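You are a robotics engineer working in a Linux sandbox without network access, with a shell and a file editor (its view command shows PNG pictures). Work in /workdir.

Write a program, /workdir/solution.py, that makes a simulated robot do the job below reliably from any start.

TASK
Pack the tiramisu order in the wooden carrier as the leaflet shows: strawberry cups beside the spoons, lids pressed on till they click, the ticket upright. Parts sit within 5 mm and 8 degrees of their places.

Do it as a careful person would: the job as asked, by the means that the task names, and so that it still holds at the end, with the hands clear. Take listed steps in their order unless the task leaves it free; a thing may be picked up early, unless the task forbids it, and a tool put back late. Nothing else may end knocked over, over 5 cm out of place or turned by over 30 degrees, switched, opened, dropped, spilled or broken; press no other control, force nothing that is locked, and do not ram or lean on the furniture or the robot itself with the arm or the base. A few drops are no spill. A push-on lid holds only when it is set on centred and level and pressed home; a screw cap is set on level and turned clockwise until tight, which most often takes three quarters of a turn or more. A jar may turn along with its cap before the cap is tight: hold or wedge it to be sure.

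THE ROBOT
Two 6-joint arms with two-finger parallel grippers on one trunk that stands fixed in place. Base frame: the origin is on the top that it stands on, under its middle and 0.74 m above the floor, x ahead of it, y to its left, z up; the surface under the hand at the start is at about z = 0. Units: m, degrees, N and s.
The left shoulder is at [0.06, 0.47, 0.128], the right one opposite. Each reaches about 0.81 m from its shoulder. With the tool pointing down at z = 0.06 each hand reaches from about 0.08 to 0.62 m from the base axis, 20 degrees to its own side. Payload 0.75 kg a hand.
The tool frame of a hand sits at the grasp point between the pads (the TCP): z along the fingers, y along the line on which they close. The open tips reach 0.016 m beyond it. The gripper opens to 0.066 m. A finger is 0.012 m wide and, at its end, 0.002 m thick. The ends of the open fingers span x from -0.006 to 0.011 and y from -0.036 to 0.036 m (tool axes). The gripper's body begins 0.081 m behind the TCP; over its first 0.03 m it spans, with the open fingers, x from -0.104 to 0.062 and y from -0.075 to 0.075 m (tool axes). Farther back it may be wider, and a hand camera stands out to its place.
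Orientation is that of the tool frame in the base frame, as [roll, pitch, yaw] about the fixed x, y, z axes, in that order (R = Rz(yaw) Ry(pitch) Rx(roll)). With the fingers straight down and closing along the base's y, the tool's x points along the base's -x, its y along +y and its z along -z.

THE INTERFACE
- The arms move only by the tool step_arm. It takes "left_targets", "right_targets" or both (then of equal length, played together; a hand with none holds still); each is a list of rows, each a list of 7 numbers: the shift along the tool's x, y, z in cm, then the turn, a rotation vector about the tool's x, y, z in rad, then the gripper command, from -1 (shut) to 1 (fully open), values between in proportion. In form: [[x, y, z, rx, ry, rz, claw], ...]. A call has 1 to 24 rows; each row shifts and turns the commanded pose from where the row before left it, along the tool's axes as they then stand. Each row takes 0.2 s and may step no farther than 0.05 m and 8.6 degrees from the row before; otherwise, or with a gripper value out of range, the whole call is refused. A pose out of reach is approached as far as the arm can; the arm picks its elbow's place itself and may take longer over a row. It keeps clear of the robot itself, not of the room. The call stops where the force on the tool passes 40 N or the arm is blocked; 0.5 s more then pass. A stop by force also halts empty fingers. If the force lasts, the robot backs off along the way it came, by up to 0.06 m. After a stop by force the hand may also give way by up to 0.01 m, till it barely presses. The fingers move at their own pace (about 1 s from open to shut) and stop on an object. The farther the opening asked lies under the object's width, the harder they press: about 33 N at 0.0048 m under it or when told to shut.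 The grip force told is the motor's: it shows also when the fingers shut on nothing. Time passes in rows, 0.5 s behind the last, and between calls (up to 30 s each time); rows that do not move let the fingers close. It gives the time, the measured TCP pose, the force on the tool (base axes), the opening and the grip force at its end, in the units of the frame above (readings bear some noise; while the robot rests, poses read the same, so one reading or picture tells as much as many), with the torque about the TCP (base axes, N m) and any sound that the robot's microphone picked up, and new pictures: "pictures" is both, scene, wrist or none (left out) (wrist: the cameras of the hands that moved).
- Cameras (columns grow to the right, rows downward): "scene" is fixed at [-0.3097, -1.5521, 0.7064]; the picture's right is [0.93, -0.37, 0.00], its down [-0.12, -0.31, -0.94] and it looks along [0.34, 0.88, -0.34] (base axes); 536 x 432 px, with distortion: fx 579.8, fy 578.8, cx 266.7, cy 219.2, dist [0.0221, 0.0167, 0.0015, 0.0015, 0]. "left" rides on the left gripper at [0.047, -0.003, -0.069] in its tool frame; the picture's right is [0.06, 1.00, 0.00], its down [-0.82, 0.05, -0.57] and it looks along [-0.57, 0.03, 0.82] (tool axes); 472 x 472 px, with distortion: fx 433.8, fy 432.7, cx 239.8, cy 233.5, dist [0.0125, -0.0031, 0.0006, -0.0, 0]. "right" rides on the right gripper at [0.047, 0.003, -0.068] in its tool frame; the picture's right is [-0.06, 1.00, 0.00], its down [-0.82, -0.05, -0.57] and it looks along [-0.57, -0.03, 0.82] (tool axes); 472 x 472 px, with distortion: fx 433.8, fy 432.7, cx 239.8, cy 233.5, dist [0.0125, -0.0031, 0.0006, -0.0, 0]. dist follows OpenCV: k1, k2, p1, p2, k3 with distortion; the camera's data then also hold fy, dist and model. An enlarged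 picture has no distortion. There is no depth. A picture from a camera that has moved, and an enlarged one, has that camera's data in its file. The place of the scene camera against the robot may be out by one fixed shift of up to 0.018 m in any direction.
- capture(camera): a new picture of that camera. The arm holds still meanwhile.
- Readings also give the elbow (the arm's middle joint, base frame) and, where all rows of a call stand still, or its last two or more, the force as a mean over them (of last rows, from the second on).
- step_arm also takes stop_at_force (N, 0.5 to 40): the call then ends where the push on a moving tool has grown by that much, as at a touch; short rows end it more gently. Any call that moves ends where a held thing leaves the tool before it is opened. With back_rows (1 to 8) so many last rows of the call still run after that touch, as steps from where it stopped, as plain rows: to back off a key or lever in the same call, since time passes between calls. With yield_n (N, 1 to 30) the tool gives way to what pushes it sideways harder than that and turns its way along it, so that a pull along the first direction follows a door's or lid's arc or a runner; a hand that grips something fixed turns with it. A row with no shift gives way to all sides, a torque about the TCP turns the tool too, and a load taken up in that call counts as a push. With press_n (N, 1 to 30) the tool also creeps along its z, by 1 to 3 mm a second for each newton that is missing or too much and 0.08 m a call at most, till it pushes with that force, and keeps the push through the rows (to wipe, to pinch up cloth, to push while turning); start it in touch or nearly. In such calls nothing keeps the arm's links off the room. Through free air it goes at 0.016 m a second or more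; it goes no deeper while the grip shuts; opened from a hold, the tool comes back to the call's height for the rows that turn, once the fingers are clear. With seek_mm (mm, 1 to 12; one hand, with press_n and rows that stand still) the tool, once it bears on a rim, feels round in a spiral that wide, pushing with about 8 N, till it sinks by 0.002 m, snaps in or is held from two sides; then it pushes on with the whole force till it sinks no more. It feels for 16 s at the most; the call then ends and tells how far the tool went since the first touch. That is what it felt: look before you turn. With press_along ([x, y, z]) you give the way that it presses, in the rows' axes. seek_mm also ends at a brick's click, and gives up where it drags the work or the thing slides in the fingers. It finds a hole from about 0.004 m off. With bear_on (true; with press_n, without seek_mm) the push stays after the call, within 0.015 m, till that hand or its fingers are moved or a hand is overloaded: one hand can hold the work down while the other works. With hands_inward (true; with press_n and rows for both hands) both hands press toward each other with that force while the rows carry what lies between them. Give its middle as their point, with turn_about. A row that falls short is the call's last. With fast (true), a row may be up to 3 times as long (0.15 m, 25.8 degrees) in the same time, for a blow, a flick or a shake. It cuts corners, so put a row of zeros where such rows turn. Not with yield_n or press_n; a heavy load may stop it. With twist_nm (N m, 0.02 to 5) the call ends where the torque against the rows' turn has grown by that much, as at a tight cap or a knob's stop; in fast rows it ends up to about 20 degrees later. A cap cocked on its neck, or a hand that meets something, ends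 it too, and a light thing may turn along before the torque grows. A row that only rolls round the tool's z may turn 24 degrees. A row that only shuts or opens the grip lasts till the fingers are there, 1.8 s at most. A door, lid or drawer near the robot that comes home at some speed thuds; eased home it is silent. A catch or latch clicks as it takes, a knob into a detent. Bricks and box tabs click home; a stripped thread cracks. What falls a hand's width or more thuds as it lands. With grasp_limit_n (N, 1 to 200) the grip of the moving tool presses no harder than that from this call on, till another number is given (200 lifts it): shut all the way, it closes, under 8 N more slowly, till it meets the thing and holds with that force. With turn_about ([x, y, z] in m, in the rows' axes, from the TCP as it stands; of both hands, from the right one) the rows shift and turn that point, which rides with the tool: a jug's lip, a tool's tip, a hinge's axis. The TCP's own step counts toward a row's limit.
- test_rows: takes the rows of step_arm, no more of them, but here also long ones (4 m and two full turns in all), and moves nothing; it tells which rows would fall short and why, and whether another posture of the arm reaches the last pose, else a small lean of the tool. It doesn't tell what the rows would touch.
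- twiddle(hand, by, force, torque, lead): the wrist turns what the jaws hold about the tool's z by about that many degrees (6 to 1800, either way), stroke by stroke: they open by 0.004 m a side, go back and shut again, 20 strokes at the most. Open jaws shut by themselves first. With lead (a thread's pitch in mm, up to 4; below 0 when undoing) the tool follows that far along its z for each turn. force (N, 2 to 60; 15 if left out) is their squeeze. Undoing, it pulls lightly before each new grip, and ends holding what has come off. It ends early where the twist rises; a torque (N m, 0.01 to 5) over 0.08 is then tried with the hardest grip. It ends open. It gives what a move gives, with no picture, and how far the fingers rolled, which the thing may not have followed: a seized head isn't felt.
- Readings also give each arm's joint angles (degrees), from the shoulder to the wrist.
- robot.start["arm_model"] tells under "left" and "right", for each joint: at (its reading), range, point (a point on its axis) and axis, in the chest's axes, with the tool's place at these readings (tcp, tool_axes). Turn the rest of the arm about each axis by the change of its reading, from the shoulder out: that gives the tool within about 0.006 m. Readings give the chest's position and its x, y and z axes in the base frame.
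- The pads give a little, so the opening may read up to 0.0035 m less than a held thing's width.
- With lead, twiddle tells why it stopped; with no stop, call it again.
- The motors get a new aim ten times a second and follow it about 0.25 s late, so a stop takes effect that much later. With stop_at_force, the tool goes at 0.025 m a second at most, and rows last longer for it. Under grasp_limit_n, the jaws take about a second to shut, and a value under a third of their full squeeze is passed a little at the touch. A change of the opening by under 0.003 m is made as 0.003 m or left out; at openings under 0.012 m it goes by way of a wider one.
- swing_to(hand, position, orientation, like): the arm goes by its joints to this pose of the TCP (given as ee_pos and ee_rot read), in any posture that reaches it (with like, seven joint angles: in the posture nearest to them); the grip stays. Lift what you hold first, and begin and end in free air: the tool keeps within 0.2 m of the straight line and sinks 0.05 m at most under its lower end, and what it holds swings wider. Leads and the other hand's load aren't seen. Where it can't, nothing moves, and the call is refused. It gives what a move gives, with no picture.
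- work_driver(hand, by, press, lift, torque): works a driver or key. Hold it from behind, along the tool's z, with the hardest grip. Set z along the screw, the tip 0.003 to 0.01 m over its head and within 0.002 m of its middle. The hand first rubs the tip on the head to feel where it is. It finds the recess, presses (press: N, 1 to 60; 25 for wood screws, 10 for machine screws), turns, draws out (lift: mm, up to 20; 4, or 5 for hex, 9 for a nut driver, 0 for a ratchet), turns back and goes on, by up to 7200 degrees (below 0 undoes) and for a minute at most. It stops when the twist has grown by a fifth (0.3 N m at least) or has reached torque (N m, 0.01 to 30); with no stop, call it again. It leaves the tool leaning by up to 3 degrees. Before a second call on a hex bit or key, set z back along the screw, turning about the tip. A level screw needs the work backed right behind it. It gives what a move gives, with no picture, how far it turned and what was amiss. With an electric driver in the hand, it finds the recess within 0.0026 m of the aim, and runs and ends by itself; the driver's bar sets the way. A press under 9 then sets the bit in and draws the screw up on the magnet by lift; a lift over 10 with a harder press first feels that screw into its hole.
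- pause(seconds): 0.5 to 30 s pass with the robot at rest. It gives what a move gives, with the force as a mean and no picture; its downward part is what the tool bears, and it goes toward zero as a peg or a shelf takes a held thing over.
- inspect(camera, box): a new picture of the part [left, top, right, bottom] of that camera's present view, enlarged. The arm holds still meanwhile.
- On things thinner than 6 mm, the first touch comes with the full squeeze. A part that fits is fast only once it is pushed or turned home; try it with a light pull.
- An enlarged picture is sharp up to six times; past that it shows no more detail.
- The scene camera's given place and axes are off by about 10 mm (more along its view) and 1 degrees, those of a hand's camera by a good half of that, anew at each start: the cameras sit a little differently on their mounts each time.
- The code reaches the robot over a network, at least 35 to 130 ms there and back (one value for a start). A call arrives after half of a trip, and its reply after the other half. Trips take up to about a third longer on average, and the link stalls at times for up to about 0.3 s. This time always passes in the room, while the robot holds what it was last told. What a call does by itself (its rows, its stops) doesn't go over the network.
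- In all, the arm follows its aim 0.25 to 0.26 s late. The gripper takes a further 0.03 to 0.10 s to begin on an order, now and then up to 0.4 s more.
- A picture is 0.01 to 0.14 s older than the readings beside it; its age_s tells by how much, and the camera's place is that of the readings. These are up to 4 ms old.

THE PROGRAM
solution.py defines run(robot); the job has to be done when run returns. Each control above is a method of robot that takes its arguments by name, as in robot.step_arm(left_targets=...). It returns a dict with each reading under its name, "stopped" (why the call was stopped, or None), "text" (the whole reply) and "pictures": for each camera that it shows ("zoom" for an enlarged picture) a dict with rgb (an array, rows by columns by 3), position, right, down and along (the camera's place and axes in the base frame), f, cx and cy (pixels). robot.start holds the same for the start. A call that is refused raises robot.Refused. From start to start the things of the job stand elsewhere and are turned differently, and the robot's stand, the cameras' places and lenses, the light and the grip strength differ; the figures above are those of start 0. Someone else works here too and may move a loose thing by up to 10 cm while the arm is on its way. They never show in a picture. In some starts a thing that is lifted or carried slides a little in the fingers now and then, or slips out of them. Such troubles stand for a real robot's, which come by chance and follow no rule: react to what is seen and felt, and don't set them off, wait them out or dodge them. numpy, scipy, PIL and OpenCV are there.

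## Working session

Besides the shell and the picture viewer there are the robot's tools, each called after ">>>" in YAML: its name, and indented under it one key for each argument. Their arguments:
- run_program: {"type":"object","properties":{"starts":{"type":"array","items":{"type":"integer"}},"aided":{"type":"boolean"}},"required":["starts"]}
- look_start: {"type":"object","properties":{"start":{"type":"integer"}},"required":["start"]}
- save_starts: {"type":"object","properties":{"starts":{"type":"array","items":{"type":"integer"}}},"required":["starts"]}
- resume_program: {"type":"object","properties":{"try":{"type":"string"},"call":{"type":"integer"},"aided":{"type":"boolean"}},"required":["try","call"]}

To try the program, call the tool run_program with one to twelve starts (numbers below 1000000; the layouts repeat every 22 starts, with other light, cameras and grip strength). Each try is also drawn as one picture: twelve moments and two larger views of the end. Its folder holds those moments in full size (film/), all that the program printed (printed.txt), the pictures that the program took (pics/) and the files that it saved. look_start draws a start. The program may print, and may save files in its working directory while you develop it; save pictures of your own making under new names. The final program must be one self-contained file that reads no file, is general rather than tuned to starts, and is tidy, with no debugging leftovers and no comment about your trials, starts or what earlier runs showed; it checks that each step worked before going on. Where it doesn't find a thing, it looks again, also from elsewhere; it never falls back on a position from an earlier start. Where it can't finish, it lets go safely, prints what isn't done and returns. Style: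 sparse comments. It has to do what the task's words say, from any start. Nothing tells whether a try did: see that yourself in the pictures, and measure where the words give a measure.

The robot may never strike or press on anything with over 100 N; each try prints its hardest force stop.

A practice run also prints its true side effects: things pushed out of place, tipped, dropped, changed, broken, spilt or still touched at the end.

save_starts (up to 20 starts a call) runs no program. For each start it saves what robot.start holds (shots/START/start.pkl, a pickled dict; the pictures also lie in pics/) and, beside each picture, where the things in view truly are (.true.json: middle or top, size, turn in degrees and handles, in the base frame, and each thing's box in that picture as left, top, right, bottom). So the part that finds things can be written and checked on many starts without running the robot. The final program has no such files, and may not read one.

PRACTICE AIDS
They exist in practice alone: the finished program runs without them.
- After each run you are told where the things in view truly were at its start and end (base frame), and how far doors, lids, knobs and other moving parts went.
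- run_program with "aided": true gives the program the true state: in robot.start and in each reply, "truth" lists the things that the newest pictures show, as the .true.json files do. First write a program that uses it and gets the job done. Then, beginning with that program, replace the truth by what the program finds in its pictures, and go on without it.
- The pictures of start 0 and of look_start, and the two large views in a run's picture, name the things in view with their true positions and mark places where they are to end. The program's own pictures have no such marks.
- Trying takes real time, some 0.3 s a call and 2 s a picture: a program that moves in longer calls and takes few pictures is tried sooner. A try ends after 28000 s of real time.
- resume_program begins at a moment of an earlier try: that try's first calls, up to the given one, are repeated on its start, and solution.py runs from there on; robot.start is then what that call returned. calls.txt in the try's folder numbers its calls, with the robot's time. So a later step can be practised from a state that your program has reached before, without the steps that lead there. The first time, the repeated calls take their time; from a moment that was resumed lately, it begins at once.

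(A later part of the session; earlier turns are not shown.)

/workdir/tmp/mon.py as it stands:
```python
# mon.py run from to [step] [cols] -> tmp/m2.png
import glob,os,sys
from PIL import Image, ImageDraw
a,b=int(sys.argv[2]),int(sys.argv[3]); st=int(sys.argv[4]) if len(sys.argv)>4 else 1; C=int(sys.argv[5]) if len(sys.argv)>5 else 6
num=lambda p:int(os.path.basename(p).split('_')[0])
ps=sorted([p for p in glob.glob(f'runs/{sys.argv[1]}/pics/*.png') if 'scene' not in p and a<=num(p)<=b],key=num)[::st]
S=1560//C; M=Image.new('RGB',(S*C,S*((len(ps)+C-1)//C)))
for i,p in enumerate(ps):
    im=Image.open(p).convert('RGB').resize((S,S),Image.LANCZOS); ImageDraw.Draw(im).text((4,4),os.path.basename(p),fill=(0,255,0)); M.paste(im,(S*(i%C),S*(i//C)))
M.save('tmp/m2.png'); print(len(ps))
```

```bash
cd /workdir; cat runs/065_start7014/printed.txt; grep -n "can't be brought" -B45 -A6 solution.py; tail -30 runs/065_start7014/calls.txt | tr '\n' ';'; ls runs/065_start7014/pics/*.png | sed 's/.*\///' | sort -n | tail -30 | tr '\n' ' '
```

```text
Stopped, as the spoon can't be brought to its place. Not packed: spoon, ticket.
1433-    cost += 2 * np.maximum(0, -poses[:, 1, 3] * np.sign(arm.shoulder[1]))
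1434-    ok = np.isfinite(cost)
1435-    gap = clearance(arm, poses[ok], hand_balls(opening), room.obstacles(arm, thing, partner_at=[]), -1)
1436-    cost[ok] += np.where(gap > (0.5 - 2 * leeway) * MM, np.maximum(1 - gap / 0.012, 0) ** 2, np.inf)
1437-    return cost
1438-
1439-
1440-def turn_cost(kind, angle):
1441-    """The ticket should keep its printed side the way the leaflet shows."""
1442-    return (kind is TICKET) * 0.6 * (1 - np.cos(angle))
1443-
1444-
1445-def plan(room, thing, source, target):
1446-    """The cost, arm, hold and grasp of the best way to carry a thing between two poses in one go."""
1447-    best = np.inf, None, None, None
1448-    for arm, hold, tilt in itertools.product(room.arms, HOLDS[thing.kind], TILTS):
1449-        grasps = hold.grasps(tilt)
1450-        end_on = (thing.kind in FLAT) * np.exp(-((tilt / DEG + 35) / 14) ** 2)  # as its camera would see it
1451-        cost = hold.cost + end_on + effort(room, arm, source @ grasps, thing, hold.opening)
1452-        if cost.min() < best[0]:
1453-            turning = turn_cost(thing.kind, hold.headings[:, None] - hold.headings)
1454-            cost += (effort(room, arm, target @ grasps, thing, hold.opening) + turning).min(1)
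1455-            if cost.min() < best[0]:
1456-                best = cost.min(), arm, hold, grasps[cost.argmin()]
1457-    return best
1458-
1459-
1460-def plan_handover(room, thing, hold, target):
1461-    """The giving arm and its grasp, where it holds the thing out, and the other arm's grasp."""
1462-    grasps, options = np.vstack([hold.grasps(tilt * DEG) for tilt in range(24, 65, 8)]), []
1463-
1464-    def ways(arm, ends):
1465-        costs = np.min([effort(room, arm, end @ grasps, thing, hold.opening) + extra for end, extra in ends], axis=0)
1466-        return [(grasp, cost + effort(room, arm, MEETINGS @ grasp, thing, hold.opening))
1467-                for grasp, cost in zip(grasps, costs) if cost < np.inf]
1468-
1469-    for giver in room.arms:
1470-        ends = zip(target @ hold.turns, turn_cost(thing.kind, hold.headings))
1471-        for (first, a), (second, b) in itertools.product(ways(giver, [(thing.T, 0)]), ways(giver.partner, ends)):
1472-            meeting = MEETINGS[np.argmin(a + b)]
1473-            passing = pose(np.outer(np.linspace(-0.04, 0.04, 5), UP)) @ meeting @ second
1474-            gap = clearance(giver.partner, passing, hand_balls(OPEN), [(hand_solids(OPEN), False, meeting @ first)])
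1475-            if gap.min() > 0.01 and min(a + b) < np.inf:
1476-                options.append((min(a + b) - 30 * gap.min(), giver, first, meeting, second))
1477-    if not options:
1478:        raise Trouble(f"the {thing.kind.name} can't be brought to its place")
1479-    return min(options, key=lambda option: option[0])[1:]
1480-
1481-
1482-def plan_righting(room, cup):
1483-    """The arm and grasp with which a toppled cup is best turned upright, and a free spot for it."""
1484-    hold, options = WAIST_HOLD, []
1485-    spots = sorted((T for T in SPOTS if room.vacant(cup, T)), key=lambda T: apart(T, cup.T))
1486-    for arm, tilt in itertools.product(room.arms, np.array([-62, -54, -46, -38, 38, 46, 54, 62]) * DEG):
1487-        grasps = hold.grasps(tilt)
1488-        grasp = grasps[np.argmin((cup.T @ grasps)[:, 2, 2])]
1489-        if spots and clearance(arm, np.array([cup.T, spots[0]]) @ grasp, HAND_BALLS, []).min() > 0.012:
1490-            taking = effort(room, arm, cup.T @ grasp[None], cup, hold.opening)[0]
1491-            options += [(taking + effort(room, arm, T @ grasps, cup, hold.opening).min() + apart(T, cup.T),
1492-                         arm, grasp, T) for T in spots if taking < np.inf]
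1493-    cost, *way = min(options, key=lambda option: option[0], default=[np.inf])
1494-    if cost == np.inf:
1495-        raise Trouble(f"the toppled {cup.kind.name} is out of reach")
1496-    return way
1497-
1498-
1499-def best_turn(room, arm, target):
1500-    """Of the turns in which the held thing looks the same, the easiest one at the target."""
1501-    thing, hold = arm.load, arm.hold
1502-    cost = effort(room, arm, target @ hold.turns @ inv(arm.grip), thing, hold.opening, leeway=1)
1503-    cost += turn_cost(thing.kind, hold.headings - hold.headings[0])
1504-    if np.isinf(cost.min()):
1505:        raise Blocked(f"the {thing.kind.name} can't be brought to its place")
1506-    return hold.turns[cost.argmin()]
1507-
1508-
1509-def seats(kind):
1510-    """Where parts of a kind belong, in the carrier's frame."""
1511-    holes = [flat(x * MM, y * MM, 0, FLOOR) for x, y in HOLES]
--
1631-    if hold.opening < OPEN:
1632-        arm.fingers(hold.opening)
1633-    arm.glide(raised(fit.T @ grasp, gate + 0.012))
1634-    if arm.descend(fit.T @ grasp, hold.pad, gate, ROUGHLY) < 3 * MM:
1635-        arm.fingers(0, grasp_limit_n=hold.squeeze)
1636-    if not max(hold.width / 4, hold.width - 6 * MM) < arm.width < hold.width + 2.5 * MM:
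1637-        withdraw(arm, hold)
1638-        raise Trouble(f"the fingers missed the {thing.kind.name}")
1639-    arm.load, arm.hold, arm.pickup = thing, hold, arm.tool()
1640-    arm.grip = squared(inv(arm.pickup) @ fit.T, hold)
1641-    room.put(thing, footing(arm.pickup @ arm.grip, thing.T[2, 3]), thing.base)
1642-    if arm.partner.load is thing:
1643-        withdraw(arm.partner, hold)
1644-        room.park(arm.partner)
1645-    arm.glide(raised(arm.tool(), 0.04), 0.012)
1646-    regard(room, arm, room.look(arm))
1647-    if thing.kind in LONG and apart(inv(arm.grip), grasp) > 0.008:
1648-        room.put(thing, footing(arm.pickup @ arm.grip, thing.T[2, 3]), thing.base)
1649-        raise Trouble(f"the {thing.kind.name} isn't held by its middle")
1650-
1651-
1652-def hand_over(room, ticket, target):
1653-    """Takes the ticket with one hand and passes it to the other, whose arm it returns."""
1654-    hold = HOLDS[TICKET][1]
1655-    giver, first, meeting, second = plan_handover(room, ticket, hold, target)
1656-    room.park(giver.partner)
1657-    pick(room, giver, ticket, hold, first)
1658-    room.travel(giver, meeting @ inv(giver.grip))
1659-    origin, ticket.T = ticket.T, giver.tool() @ giver.grip
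1660-    try:
1661-        pick(room, giver.partner, ticket, hold, second)
1662-    finally:
1663-        room.put(ticket, origin, ticket.base)
1664-    return giver.partner
1665-
1666-
1667-def take(room, thing, target):
1668-    """Gets a thing into a hand that can bring it to a pose, and returns that arm."""
1669-    if room.carrying(thing):
1670-        room.park(room.carrying(thing).partner)
1671-        return room.carrying(thing)
1672-    _, arm, hold, grasp = plan(room, thing, thing.T, target)
1673-    if not arm and thing.kind is TICKET:
1674-        return hand_over(room, thing, target)
1675-    if not arm:
1676:        raise Trouble(f"the {thing.kind.name} can't be brought to its place")
1677-    room.park(arm.partner)
1678-    pick(room, arm, thing, hold, grasp)
1679-    return arm
1680-
1681-
1682-def onlook(room, arm, relative):
661 848.6 s step_arm;662 849.7 s step_arm;663 851.7 s step_arm;664 851.7 s capture;665 853.4 s step_arm;666 858.0 s step_arm;667 860.5 s step_arm;668 860.5 s capture;669 864.3 s step_arm;670 867.1 s step_arm;671 867.2 s capture;672 870.1 s step_arm;673 874.2 s step_arm;674 874.3 s capture;675 878.4 s step_arm;676 881.4 s step_arm;677 881.5 s capture;678 884.7 s step_arm;679 888.8 s step_arm;680 888.9 s capture;681 892.7 s step_arm;682 896.1 s step_arm;683 896.1 s capture;684 899.8 s step_arm;685 903.9 s step_arm;686 904.0 s capture;687 908.0 s step_arm;688 910.8 s step_arm;689 910.9 s capture;690 913.9 s step_arm;591_right.png 593_left.png 594_right.png 616_left.png 617_right.png 621_right.png 625_left.png 641_left.png 645_right.png 647_left.png 648_right.png 663_left.png 664_right.png 668_right.png 672_left.png 688_left.png 691_right.png 693_left.png 694_right.png 709_left.png 710_right.png 714_right.png 719_right.png 722_left.png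 725_right.png 728_left.png 731_right.png 734_left.png 738_right.png 741_left.png 
```

```bash
cd /workdir && python3 tmp/mon.py 065_start7014 600 800 1 6; sed -n 1810,2037p solution.py
```

```text
27
    approach(room, arm, target @ inv(arm.grip), 0.05)
    regard(room, arm, room.look(arm))
    gates = {None: 5 * MM, room.rack: RACK_TOP - RACK_FLOOR, room.carrier: ENTRY[thing.kind][0] * MM}
    set_down(arm, target, gates[thing.base])


def press_on(arm, lid):
    """Presses a lid home with the shut fingertips; True if it clicks."""
    tip = np.array([2.6 * MM, 0, TIP])
    goal = shifted(arm.tool(), carry(lid.T, UP * 15 * MM) - carry(arm.tool(), tip))
    arm.fingers(0, grasp_limit_n=10)
    arm.descend(goal, tip, 0.008, ROUGHLY * 0.6)
    arm.press(tip)
    arm.glide(raised(goal, 0.04))
    return arm.clicked


# ---------------------------------------------------------------- the job

TRIES = 5
AWKWARD = 2.5


def overview(room, thing, shift=(0, 0, 0), steep=0.9):
    """A picture of a thing's place, or of one so far from it; None if no camera gets to see that."""
    point, skip = thing.middle + shift, [thing, thing.base] + [t for t in room.things if t.base is thing]

    def flaw(view):
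        eye = view.camera[:3, 3]
        hidden = any(hides(solids, carry(inv(T), eye), carry(inv(T), [point]))
                     for solids, _, T in room.obstacles(view.arm, *skip))
        shown = coverage(view, thing.kind, shifted(thing.T, shift))
        return 2 * abs(unit(eye - point)[2] - steep) + 3 * (hidden - shown)

    for arm in sorted(room.arms, key=lambda arm: np.linalg.norm(arm.shoulder - point)):
        room.park(arm.partner)
        if watch(room, arm, point, flaw):
            return room.look(arm)
    return None


def search(room, thing):
    """Makes sure where a thing on the table and its neighbours stand, looking further afield if need be."""
    views = []
    if thing.T is not None:
        middle = thing.middle
        for x, y in (0, 0), (-0.08, 0), (0, 0.08), (0, -0.08), (0.08, 0):
            view = overview(room, thing, (x, y, 0))
            views += [view] if view else []
            if view and locate(room, thing, views):
                for other in room.standing(thing):
                    if other.kind in ORDER and not other.base and np.linalg.norm(other.middle - middle) < 0.2:
                        locate(room, other, views)
                return True
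    for outlooks, arm in itertools.product((OUTLOOKS, OTHER_OUTLOOKS), room.arms):
        views += scan(room, arm, outlooks)
        if locate(room, thing, views, anywhere=True):
            return True
    return thing.kind in CUPS and locate_toppled(room, thing, views)


def require(room, thing):
    if not search(room, thing):
        raise Lost(f"the {thing.kind.name} isn't found")


def measure(room, view, things):
    """Measures where things sit in the carrier; returns those that are seen on their seats."""
    base, seen = track(room, view), []
    for thing in things if base.good else ():
        cov = LEANING if thing.kind in FLAT else spread(2.5, 2.5, 0.5, 0.3, 0.3, 1)
        fit = sight(room, view, thing, base.T @ thing.seat, cov, RIGID)
        middle = pose(UP * thing.kind.height)
        off = untwist(inv(fit.guess @ middle) @ fit.M @ middle)
        whole = fit.good and (thing.kind is not TICKET or fit.support > 0.75)
        if whole and np.linalg.norm(off[:3]) < 5 * MM and np.linalg.norm(off[3:]) < 8 * DEG:
            room.put(thing, room.carrier.T @ inv(base.T) @ fit.T, room.carrier)
            seen.append(thing)
    return seen


def check(room, thing, *views):
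    """Looks whether a thing sits where it was put, and where the cups stand now."""
    T, things = thing.T, [thing]
    if thing.kind.round:
        things += [cup for cup in room.all_of(*CUPS) if cup.base and cup is not thing]
    later = (overview(room, thing, steep=steep) for steep in (0.9, 0.65, 0.4))
    thing.seen_home = any(view and thing in measure(room, view, things) for view in itertools.chain(views, later))
    if not thing.seen_home:
        room.put(thing, flat(*T[:2, 3], yaw_of(T)))
        if search(room, thing):
            raise Trouble(f"the {thing.kind.name} has left its seat")
        room.put(thing, T, room.carrier)


def bring(room, thing, seat):
    """Carries a thing to a seat, presses it on if it is a lid, and checks it."""
    arm = take(room, thing, room.carrier.T @ seat)
    arm.clicked = False
    place(room, arm, seat)
    if thing.kind is LID and not press_on(arm, thing):
        raise Trouble("a lid didn't click")
    check(room, thing, *[room.look(arm.partner)] if thing.kind in FLAT else [])


def relay(room, thing, target, direct):
    """Moves a thing to where the other arm can go on with it, a spoon to a free slot and others to a free spot,
    if that costs clearly less than the direct way."""
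    home, spoon = room.carrier.T, thing.kind is SPOON
    stops = home @ seats(SPOON) if spoon else SPOTS @ flat(0, 0, yaw_of(thing.T))
    stops = [T for T in stops if room.vacant(thing, T, *[room.carrier] * spoon)]
    costs = [plan(room, thing, thing.T, T)[0] + plan(room, thing, T, target)[0] for T in stops]
    if min(costs, default=np.inf) + 1 >= direct:
        return
    stop = stops[np.argmin(costs)]
    if spoon:
        return bring(room, thing, inv(home) @ stop)
    arm = take(room, thing, stop)
    room.put(thing, stop)
    put_back(room, arm)
    require(room, thing)


def stand_up(room, cup):
    """Sets a toppled cup on its foot, after a closer look at how it lies."""
    view = overview(room, cup, steep=1)
    if view and not locate_toppled(room, cup, [view], cup.T[:2, 3:] + [-0.07, 0.07]):
        raise Trouble(f"the {cup.kind.name} isn't where it was")
    arm, grasp, spot = plan_righting(room, cup)
    room.park(arm.partner)
    pick(room, arm, cup, WAIST_HOLD, grasp)
    room.put(cup, spot)
    put_back(room, arm)
    require(room, cup)
    if cup.toppled:
        raise Trouble(f"the {cup.kind.name} has toppled again")


def recover(room, seat, trouble):
    """Empties the hands after a trouble, and notes where a thing that slipped is likely to be.

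    The rack's slots are hard to hit, so a flat thing stays in the hand unless its grip is what hinders.
    """
    for arm in room.arms:
        arm.failures.append(arm.q)
    for arm in room.arms:
        if arm.load and arm.load.kind in FLAT and not isinstance(trouble, (Slipped, Blocked)):
            continue
        if arm.load and not isinstance(trouble, Slipped):
            try:
                put_back(room, arm)
            except Slipped:
                pass
        if arm.load:
            thing, T, home = arm.load, arm.tool() @ arm.grip, room.carrier.T @ seat
            withdraw(arm, arm.hold)
            if apart(T, home) < 0.01:
                room.put(thing, home, room.carrier)
            elif apart(T, thing.T) > 0.01:
                room.put(thing, flat(*T[:2, 3], yaw_of(T)))


def pack(room, kind, seat):
    """Fills a seat with the handiest thing of its kind, trying anew after a trouble."""
    carrier = room.carrier
    if kind in FLAT and room.rack.T is None:
        require(room, room.rack)
    for arm in room.arms:
        arm.failures.clear()
    things = [thing for thing in room.all_of(kind) if thing.base is not carrier]
    thing = min(things, key=lambda t: np.inf if t.T is None else plan(room, t, t.T, carrier.T @ seat)[0])
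    for attempt in range(1, TRIES + 1):
        try:
            if attempt > 1:
                require(room, carrier)
            if thing.base is not carrier and (attempt > 1 or not thing.base):
                require(room, thing.base or thing)
            if thing.toppled:
                stand_up(room, thing)
            if thing.base is carrier and not room.carrying(thing):
                check(room, thing)
                if kind is not LID and apart(thing.seat, seat) < 0.01:
                    return
            if kind is LID:
                cup = min(room.all_of(*CUPS), key=lambda cup: apart(cup.seat, seat))
                seat = flat(*cup.seat[:2, 3], 0, seat[2, 3])
            cost = plan(room, thing, thing.T, carrier.T @ seat)[0]
            if kind is LID and thing.base:  # it may lie cocked, and is gripped level only from the table
                cost = np.inf
            if cost > AWKWARD and kind is not TICKET:
                relay(room, thing, carrier.T @ seat, cost)
            return bring(room, thing, seat)
        except Trouble as trouble:
            if attempt == TRIES or isinstance(trouble, Lost):
                raise
            recover(room, seat, trouble)


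def let_go(room, arm):
    """Empties a hand: the thing goes back where it came from, or else down where it is."""
    try:
        put_back(room, arm)
    except Trouble:
        if arm.load:
            T = arm.tool() @ arm.grip
            set_down(arm, raised(T, -T[2, 3]), 0.005)


def run(robot):
    room = Room(robot)
    steps = [(kind, seat) for kind in dict.fromkeys(ORDER) for seat in seats(kind)]
    try:
        survey(room)
        while steps:
            pack(room, *steps[0])
            del steps[0]
    except Trouble as trouble:
        print(f"Stopped, as {trouble}. Not packed: {', '.join(kind.name for kind, _ in steps)}.")
    for thing in room.things:
        if thing.base is room.carrier and not thing.seen_home:
            print(f"Not confirmed: that the {thing.kind.name} sits in its place.")
    for arm in room.arms:
        try:
            if arm.load:
                let_go(room, arm)
            room.park(arm)
        except Trouble as trouble:
            print(f"The {arm.hand} arm isn't parked, as {trouble}.")
```

View /workdir/tmp/m2.png

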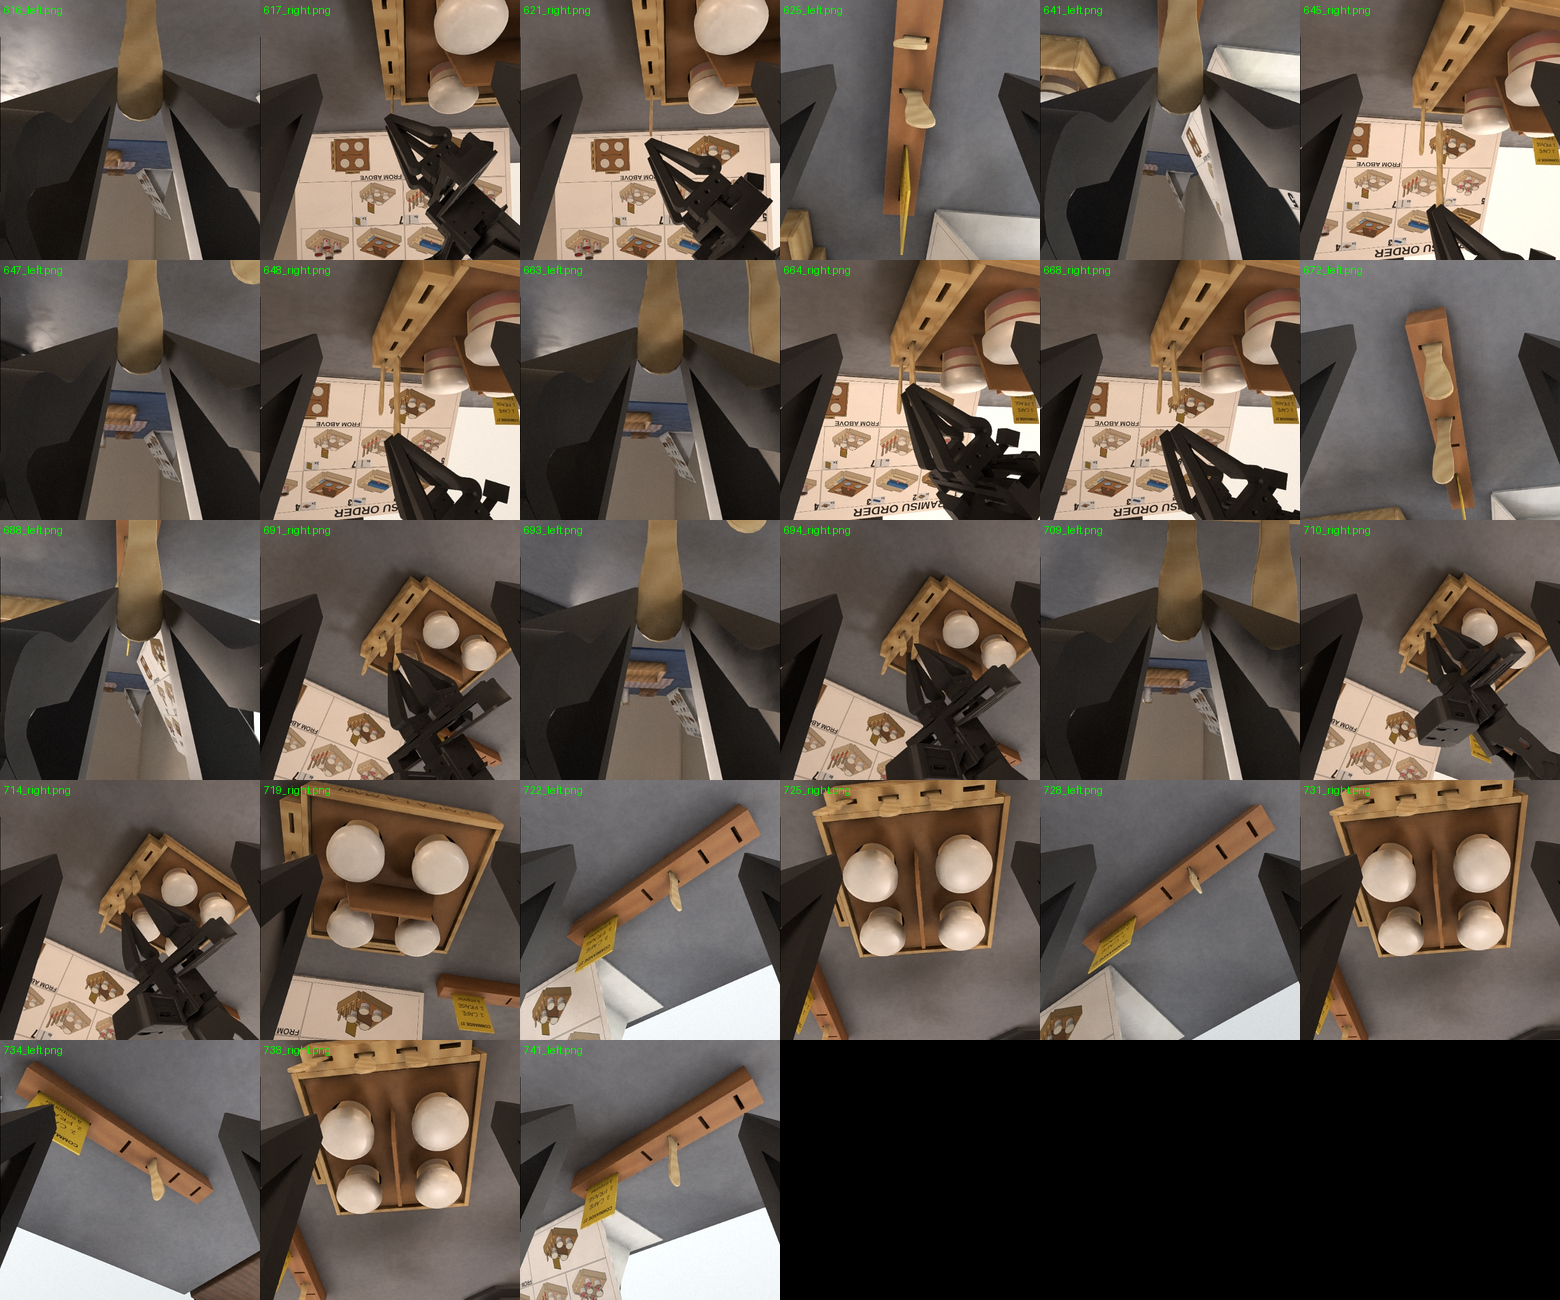

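```bash
cd /workdir && sed -n 1385,1440p solution.py; sed -n 1505,1530p solution.py; ls tmp | tr '\n' ' '; cat build.py; ls shots | tr '\n' ' '
```

```text
            views += circle_carrier(room, arm, views)
        if calibrate_on_carrier(room, views, 4):
            understand(room, views, CALIBRATED)
            return
        locate(room, room.carrier, views[-5:])
    raise Trouble("the cameras don't agree on the carrier")


# ---------------------------------------------------------------- choosing grips

class Hold:
    """A way to take a part; lengths in mm."""

    def __init__(self, headings, height, depth, width, opening, squeeze, back=0, cost=0.0):
        self.headings = np.array(headings) * DEG  # of the tool in the part's frame
        self.height, self.back = height * MM, back * MM  # of the grip on the part
        self.pad = np.array([2 * MM, 0, TIP - depth * MM])  # of the grip on the tool
        self.width, self.opening, self.squeeze, self.cost = width * MM, opening * MM, squeeze, cost
        self.thin = width < 3  # the hand's own camera then sees the part edge on
        self.turns = pose(np.zeros((len(headings), 3)), about(2, self.headings - self.headings[0]))

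    def grasps(self, tilt):
        point = about(2, self.headings[0]) @ [-self.back, 0, self.height + 4 * MM * abs(np.sin(tilt))]
        return self.turns @ downward(point, self.headings[0], tilt) @ pose(-self.pad)


ANY = range(0, 360, 15)
CUP_HOLD = Hold(ANY, 57, 13, 51, 66, 10)
WAIST_HOLD = Hold(ANY, 36, 8, 47, 66, 15)
HOLDS = {ICE: [Hold((0, 180), 17.5, 5, 36, 52, 20)], HOLDER: [Hold((0, 180), 46, 10, 4, 26, 20)],
         STRAWBERRY: [CUP_HOLD], COFFEE: [CUP_HOLD], LID: [Hold(ANY, 7, 4, 56, 66, 10)],
         SPOON: [Hold((90, 270), 84, 9, 2, 22, 20), Hold((0, 180), 82, 7, 17, 36, 15, cost=0.8)],
         TICKET: [Hold((0, 180), 74, 9, 0.6, 22, 20), Hold((0, 180), 74, 9, 0.6, 22, 20, back=20, cost=0.3)]}
# how high over its seat a part meets its opening, and how well centred it must be there along x and y (mm)
ENTRY = {ICE: (8, 1.2, 0.7), HOLDER: (9, 0.6, 0.6), STRAWBERRY: (29, 1.3, 1.3), COFFEE: (29, 1.3, 1.3),
         LID: (7, 0.8, 0.8), SPOON: (32, 0.5, 2), TICKET: (20, 0.9, 0.5)}
TILTS = np.arange(-48, 49, 8) * DEG
# where one arm may leave a thing for the other, or hold it out
SPOTS = np.array([flat(x, y) for x in np.arange(0.1, 0.55, 0.04) for y in np.arange(-0.2, 0.21, 0.04)])
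MEETINGS = np.array([flat(x, y, yaw * DEG, 0.12) for x in (0.22, 0.3, 0.38) for y in (-0.08, 0, 0.08) for yaw in ANY])


def effort(room, arm, poses, thing, opening, leeway=0):
    """How awkward each tool pose is for taking or leaving a thing; infinite where it can't be had."""
    q = arm.angles(poses)
    strain = np.maximum(arm.strain(q), arm.strain(arm.angles(raised(poses, 0.045))))
    cost = np.where(strain < 0.97 + 0.12 * leeway, 3 * np.maximum(strain - 0.4, 0) ** 2, np.inf)
    cost += 0.2 * (q[:, 5] / np.pi) ** 2 + 0.6 * (1 + poses[:, 2, 2]) + arm.shyness(q)
    cost += 2 * np.maximum(0, -poses[:, 1, 3] * np.sign(arm.shoulder[1]))
    ok = np.isfinite(cost)
    gap = clearance(arm, poses[ok], hand_balls(opening), room.obstacles(arm, thing, partner_at=[]), -1)
    cost[ok] += np.where(gap > (0.5 - 2 * leeway) * MM, np.maximum(1 - gap / 0.012, 0) ** 2, np.inf)
    return cost


def turn_cost(kind, angle):
        raise Blocked(f"the {thing.kind.name} can't be brought to its place")
    return hold.turns[cost.argmin()]


def seats(kind):
    """Where parts of a kind belong, in the carrier's frame."""
    holes = [flat(x * MM, y * MM, 0, FLOOR) for x, y in HOLES]
    return {ICE: [pose(UP * FLOOR)], HOLDER: [pose(UP * LEDGE)], STRAWBERRY: holes[:2], COFFEE: holes[2:],
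            LID: [raised(hole, LID_SEAT) for hole in holes],
            SPOON: [flat(110.15 * MM, y * MM, 0, SPOON_FLOOR) for y in SPOON_SLOTS[::-1]],
            TICKET: [flat(0, 102 * MM, 0, TICKET_FLOOR)]}[kind]


# ---------------------------------------------------------------- handling

RIGID = spread(0.2, 0.2, 0.2, 0.05, 0.05, 0.05)
LEANING = spread(2, 2, 0.3, 3.5, 3.5, 2.5)
COCKED = spread(3, 3, 3, 8, 8, 2.5)
ROUGHLY = np.eye(2) / (1.5 * MM)
# where to aim, one after the other, at an opening that a part doesn't enter
AIMS = np.array([(0, 0), (0, 0), (1, 1), (0, 0), (-1, -1), (1, -1), (-1, 1), (2, 1.5), (-2, -1.5)]) * 0.8 * MM


def watch(room, arm, target, flaw, partner_at=None, ranges=(0.24, 0.3, 0.38)):
    """Brings a camera to see a point, from an easy posture whose view has little flaw; False if there is none."""
    poses = room.vantages(arm, target, ranges, partner_at)
a.txt an1.py an2.py b.txt base.py big0.png big1.png big10.png big11.png big12.png big13.png big14.png big15.png big16.png big17.png big2.png big3.png big4.png big5.png big6.png big7.png big8.png big9.png bk.py cal.py cal013.pkl cal1.txt cal2.txt cmove.py costs.py d008.pkl d1.txt d2.txt dev.py dry.py e1.py e2.py e3.py e9.py ed.py ext.npy fin.py final_043.py final_055.py final_058.py final_064.py fv.py geo1.py geo2.py hb.sh j.py kin.py last.py logger.py m.png m2.png m_a.png m_b.png mem.py mon.py mont.py moved.py moves.pkl mv.py o.sh pin.py pin2.py pin_a.pkl pin_b.pkl pl.py plot.py q1.py q2.py q3.py rep.sh rep2.sh resume.py s1.py s2.py s3.py scans.pkl scenes0.png scenes1.png servo.py shapefit.py sheet.py side.py side.txt sink.py snap.py sol_021.py src_020 src_021 src_023 src_027 src_028b src_030 src_031 src_035 src_036 src_042 src_047 src_055 src_058 src_064 sres.py st.py t1.py t10.py t11.py t12.py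 t13.py t14.py t15.py t16.py t17.py t18.py t19.py t2.py t20.py t21.py t22.py t23.py t24.py t25.py t26.py t27.py t28.py t29.py t3.py t30.py t31.py t32.py t33.py t34.py t35.py t4.py t5.py t6.py t7.py t8.py t9.py t_back.py t_cock.py t_hand.py t_keep.py t_narrow.py t_sl2.py t_slide.py t_topple.py tk.py tol.py tr.py undef.py vars.py why.py wide.py x1.py x2.py x3.py x4.py x5.py x6.py y1.py y2.py y3.py y4.py y5.py import sys,glob
parts=sorted(glob.glob('/workdir/src/*.py'))+sys.argv[1:]
open('/workdir/solution.py','w').write('\n'.join(open(p).read().rstrip('\n')+'\n' for p in parts).replace('\n\n\n\n','\n\n\n'))
0 1 10 102 11 110 111 112 113 114 115 116 117 118 119 12 120 121 122 123 124 125 126 127 128 129 13 130 131 132 133 134 135 136 137 138 139 14 140 141 142 143 144 145 146 147 148 149 15 150 151 152 153 154 155 156 157 158 159 16 160 161 162 163 164 165 166 167 168 169 17 170 171 172 173 174 175 176 177 178 179 18 180 181 182 183 184 185 186 187 188 189 19 190 191 192 193 194 195 196 197 198 199 2 20 200 201 202 203 204 205 206 207 208 209 21 210 211 212 213 214 215 216 217 218 219 220 221 222 223 224 225 226 227 228 229 230 231 232 233 234 235 236 237 238 239 240 241 242 243 244 245 246 247 248 249 3 4 5 6 7 8 9 
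```

```bash
cd /workdir && sed -n 955,1200p solution.py
```

```text
    return shifted(T, target - carry(T @ arm.mount, unit(np.array([0, -0.1, 1])) * range_))


def outlook(arm, radius, z, tilt, azimuth):
    heading = np.sign(arm.shoulder[1]) * azimuth * DEG
    return downward(np.r_[arm.shoulder[:2] + radius * about(2, heading)[:2, 0], z], heading, tilt * DEG)


# how far a way is lifted, drawn in and swung aside at either end: plain ones first, then an assortment
DETOURS = [[end, end] for end in itertools.product((0, 0.02, 0.04, 0.07, 0.1, 0.15), (0, 0.05), (0,))]
DETOURS += list(np.random.default_rng(0).uniform((0, 0, -1), 1, (90, 2, 3)) ** (2, 2, 3) * (0.2, 0.14, 0.12))
# radius round the shoulder, height, tilt and azimuth (below 0: inward)
PARKED = (0.15, 0.26, -20, -5)
OUTLOOKS = [(0.27, 0.31, -10, azimuth) for azimuth in (-86, -58, -30, -2)] + [(0.15, 0.26, -20, -65), PARKED]
OTHER_OUTLOOKS = [(0.3, 0.3, 8, azimuth) for azimuth in (-72, -44, -16, 12)] + [(0.17, 0.27, -20, -35), PARKED]


class Thing:
    def __init__(self, kind):
        self.kind, self.T = kind, None
        self.base, self.seat = None, None  # the rack or carrier that it sits in, and its pose there
        self.seen_home = False

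    @property
    def middle(self):
        return carry(self.T, UP * self.kind.height)

    @property
    def toppled(self):
        return self.T is not None and self.T[2, 2] < 0.5


class Room:
    """The arms and the things on the table."""

    def __init__(self, robot):
        self.robot = robot
        self.left, self.right = self.arms = [Arm(robot, hand) for hand in HANDS]
        self.left.partner, self.right.partner = self.right, self.left
        self.things = [Thing(kind) for kind in [CARRIER, LEAFLET, RACK] + ORDER]
        self.carrier, self.leaflet, self.rack = self.things[:3]
        self.fixed = [([box(-55, 55, -55, 55, 0, 600)], True, pose())]
        for arm in self.arms:
            berth = [box(-116, 116, -116, 116, 0, 90), box(-70, 70, -70, 70, 0, 165)]
            self.fixed.append((berth, True, flat(*arm.shoulder[:2])))

    def all_of(self, *kinds):
        return [thing for thing in self.things if thing.kind in kinds]

    def carrying(self, thing):
        return next((arm for arm in self.arms if arm.load is thing), None)

    def standing(self, *skip):
        return [t for t in self.things if t.T is not None and t not in skip and not self.carrying(t)]

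    def put(self, thing, T, base=None):
        thing.T, thing.base, thing.seat = T, base, base and inv(base.T) @ T
        for other in self.things:
            if other.base is thing:
                other.T = T @ other.seat

    def obstacles(self, arm, *skip, partner_at=None):
        """What an arm must keep clear of, with the other hand where it is or at the poses given."""
        found = self.fixed + [(t.kind.solids, t.kind.round, t.T) for t in self.standing(*skip)]
        other = arm.partner
        for T in [other.tool()] if partner_at is None else partner_at:
            found += [(hand_solids(other.width), False, T), forearm(other, T)]
            if other.load and other.load not in skip:
                found.append((other.load.kind.solids, other.load.kind.round, T @ other.grip))
        return found

    def vacant(self, thing, T, *skip):
        """Whether a thing would stand clear of all else at a pose."""
        spheres = part_balls(thing.kind, T)
        return all((distance(solid, carry(inv(P), spheres[:, :3]), round_) - spheres[:, 3]).min() > 0.012
                   for solids, round_, P in self.obstacles(self.left, thing, *skip, partner_at=[]) for solid in solids)

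    def route(self, arm, goal):
        """A clear joint path to a pose, as low as may be but above whatever stands on the table."""
        start, obstacles, spheres = arm.tool(), self.obstacles(arm), hand_balls(arm.width)
        if arm.load:
            spheres = np.vstack([spheres, part_balls(arm.load.kind, arm.grip)])
        ends = np.array([start, goal])
        needed = clearance(arm, ends, spheres, obstacles) - 1.5 * MM
        if needed[1] < -2 * MM:
            raise Blocked(f"something is where the {arm.hand} hand should go")
        allowed = max(0.9, arm.strain(arm.angles(ends)).max() + 0.05)
        lowest = (ends[:, 2, 3] - (ends[:, 2, :3] @ spheres[:, :3].T + ends[:, 2:3, 3]).min(1)).max() + 0.072
        best = None
        for detour, way in itertools.product(DETOURS, range(3)):
            A, B = (aloft(arm, drawn_in(arm, T, *by), max(min(ends[:, 2, 3]), lowest) + lift)
                    for T, (lift, *by) in zip(ends, detour))
            if way == 2:
                across = np.linspace(arm.angles(A), arm.angles(B), 25)
            else:
                across = arm.angles(sweep(A, B, arm.shoulder, way))
            path = np.vstack([arm.angles(blend(start, A, np.linspace(0, 1, 7))), across,
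                              arm.angles(blend(B, goal, np.linspace(0, 1, 7)))])
            if arm.strain(path).max() > allowed or np.abs(np.diff(path, axis=0)).max() > 25 * DEG:
                continue
            poses = arm.tool(path)
            # near either end the gap may be as small as it is there
            along = np.linalg.norm(poses[:, None, :3, 3] - ends[:, :3, 3], axis=2)
            least = np.minimum((needed + 0.15 * along).min(1), 0.018)
            spare = (clearance(arm, poses, spheres, obstacles) - least).min()
            if spare >= 0:
                return path
            if best is None or spare > best[0]:
                best = spare, path
        if best is None or best[0] < -0.008:
            raise Blocked(f"the {arm.hand} arm has no clear way")
        return best[1]

    def travel(self, arm, goal, opening=OPEN):
        if not arm.load and arm.opening != opening:
            arm.fingers(opening)
        for _ in range(3):
            if np.abs(arm.angles(goal) - arm.q).max() < 0.7 * DEG or arm.follow(self.route(arm, goal))[1]:
                return
            arm.glide(raised(arm.tool(), 0.04))
        raise Trouble(f"the {arm.hand} arm is held up")

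    def park(self, arm):
        if arm.opening < OPEN or np.abs(arm.angles(outlook(arm, *PARKED)) - arm.q).max() > 12 * DEG:
            self.travel(arm, outlook(arm, *PARKED))

    def vantages(self, arm, target, ranges, partner_at=None):
        """Easy, clear tool poses from which the camera faces a point."""
        azimuth = np.arctan2(*(target - arm.shoulder)[1::-1])
        poses = np.array([facing(arm, target, azimuth + turn * DEG, tilt * DEG, range_) for range_ in ranges
                          for turn in range(-90, 91, 15) for tilt in (-25, -12, 0, 12, 25, 38)])
        poses = poses[arm.strain(arm.angles(poses)) < 0.72]
        gaps = clearance(arm, poses, hand_balls(OPEN), self.obstacles(arm, partner_at=partner_at), 0.05)
        return poses[gaps > 0.03]

    def blank(self, arm):
        """A view that serves only to tell what a camera would have in sight."""
        return View(self.robot.start["pictures"][arm.hand], arm)

    def look(self, arm):
        return View(self.robot.capture(camera=arm.hand)["pictures"][arm.hand], arm)


# ---------------------------------------------------------------- finding things

STILL = spread(2, 2, 0.1, 0.1, 0.1, 1.5)
ROUGH = spread(12, 12, 0.1, 0.1, 0.1, 6)
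TABLE = ((0.0, 0.66), (-0.62, 0.68))


def expect(room, view, thing, T, cov, doubt=None, partner_at=None):
    """A fit, not yet settled, of a thing near the pose T."""
    arm, back = view.arm, inv(view.camera)
    if doubt is None:  # an arm reckons best near the carrier, on which it is calibrated
        doubt = arm.doubt * (1 if room.carrier.T is None else 1 + (apart(T, room.carrier.T) / 0.3) ** 2)
    cov = cov + seen_from(arm.mount @ back @ T, doubt)
    screens = [(solids, back @ P, thing.kind is SPOON and solids is SPOON.solids)
               for solids, _, P in room.obstacles(arm, thing, partner_at=partner_at)]
    if arm.load not in (None, thing):
        screens.append((arm.load.kind.solids, inv(arm.mount) @ arm.grip, False))
    return Fit(view, thing.kind.shape, back @ T, cov, screens)


def settled(fit, kind):
    sigma, size = np.sqrt(np.diag(fit.cov)), np.abs(np.array(kind.solids)).max() / 2
    reach = 2.5 * np.hypot(sigma[:3].max(), size * sigma[3:].max()) * fit.view.f[0] / np.linalg.norm(fit.M[:3, 3])
    return fit.settle(int(np.clip(reach, 5, 70)))


def sight(room, view, thing, T, cov, doubt=None):
    """Fits a thing near the pose T.

    A long part's sides match anywhere along it, so it is tried further on too, unless the carrier shades its ends.
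    """
    fit = settled(expect(room, view, thing, T, cov, doubt), thing.kind)
    if thing.kind in LONG and fit.support < 0.93 and np.linalg.norm((T - room.carrier.T)[:3, 3]) > 0.035:
        others = [settled(expect(room, view, thing, T @ flat(x, 0), cov + spread(5, 0, 0, 0, 0, 0), doubt), thing.kind)
                  for x in np.linspace(-0.065, 0.065, 10)]
        other = max(others, key=lambda other: other.count * other.support ** 2)
        if other.good and other.count > fit.count and other.support > fit.support + 0.07:
            other.guess = fit.guess
            return other
    return fit


def upright(fit, kind):
    """The pose on the table of a thing that a fit has found."""
    middle = carry(fit.T, UP * kind.height)
    return flat(*middle[:2], 0 if kind.round else yaw_of(fit.T))


def coverage(view, kind, T):
    """The share of a part's corners that lie in a view."""
    corners = np.reshape([list(itertools.product(*solid.T)) for solid in kind.solids], (-1, 3))
    here = carry(inv(view.camera) @ T, corners)
    return (view.shows(view.project(here)) & (here[:, 2] > 0.02)).mean()


def best_views(views, kind, T, count):
    """The views that show the most of a part, from the nearest."""
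    def merit(view):
        return coverage(view, kind, T) ** 2 / np.linalg.norm((view.camera - T)[:3, 3])
    return [view for view in sorted(views, key=merit, reverse=True)[:count] if coverage(view, kind, T) > 0.3]


def plan_view(views, tint, z, xs, ys):
    """The level z seen from above: how much each spot looks like that material, -0.5 to 0.5."""
    points = np.stack([*np.meshgrid(xs, ys), np.full((len(ys), len(xs)), z)], -1).reshape(-1, 3)
    total, weight = np.zeros(len(points)), np.full(len(points), 1e-6)
    for view in views:
        camera = view.camera
        here = carry(inv(camera), points)
        uv = view.project(here)
        w = view.shows(uv) * (here[:, 2] > 0.02) * ((camera[2, 3] - z) / np.linalg.norm(here, axis=1)) ** 4
        total += w * (sample(view.map(tint), uv.reshape(len(ys), len(xs), 2)).ravel() - 0.5)
        weight += w
    return (total / weight).reshape(len(ys), len(xs)).astype(np.float32)


def candidates(views, kind, area, count, pitch=4 * MM):
    """Likely poses of a part in an area, the best first, by its footprint."""
    reach = int(np.abs(np.array(kind.solids)[:, :, :2]).max() * 1.45 / pitch) + 5
    xs, ys = (np.arange(low - reach * pitch, high + reach * pitch, pitch) for low, high in area)
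    image = plan_view(views, "wood or card" if kind is CARRIER else kind.shape.tint, kind.height, xs, ys)
    steps = np.arange(-reach, reach + 1) * pitch
    grid = np.stack(np.meshgrid(steps, steps, [0.0]), -1)[:, :, 0]
    outline = [solid * [1, 1, 0] + [[0, 0, -1], [0, 0, 1]] for solid in kind.solids]
    yaws = np.arange(-40, 41, 4) if kind is LEAFLET else np.arange(0, 1 if kind.round else 180, 4)
    scores = []
    for yaw in yaws * DEG:
        away = np.min([distance(solid, grid @ about(2, yaw), kind.round) for solid in outline], axis=0)
        inside, outside = away < -2 * MM, (away > 3 * MM) & (away < 15 * MM)
        template = (inside / inside.sum() - outside / outside.sum()).astype(np.float32)
        scores.append(cv2.matchTemplate(image, template, cv2.TM_CCORR))
    score, which, found = np.max(scores, axis=0), np.argmax(scores, axis=0), []
    while len(found) < count and score.max() > 0.25:
        row, column = np.unravel_index(score.argmax(), score.shape)
        found.append(flat(xs[column + reach], ys[row + reach], yaws[which[row, column]] * DEG))
        cv2.circle(score, (int(column), int(row)), max(10, reach // 2), 0, -1)
    return found


def confirm(room, thing, views, guesses, cov):
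    """Takes the guess that the views bear out best as the thing's pose."""
    kind = thing.kind
    views = best_views(views, kind, guesses[0], 3)
```

>>> save_starts:
  starts: [7014]

```text
shots/7014: start.pkl, pics/000_scene.true.json, pics/000_right.true.json, pics/000_left.true.json
```

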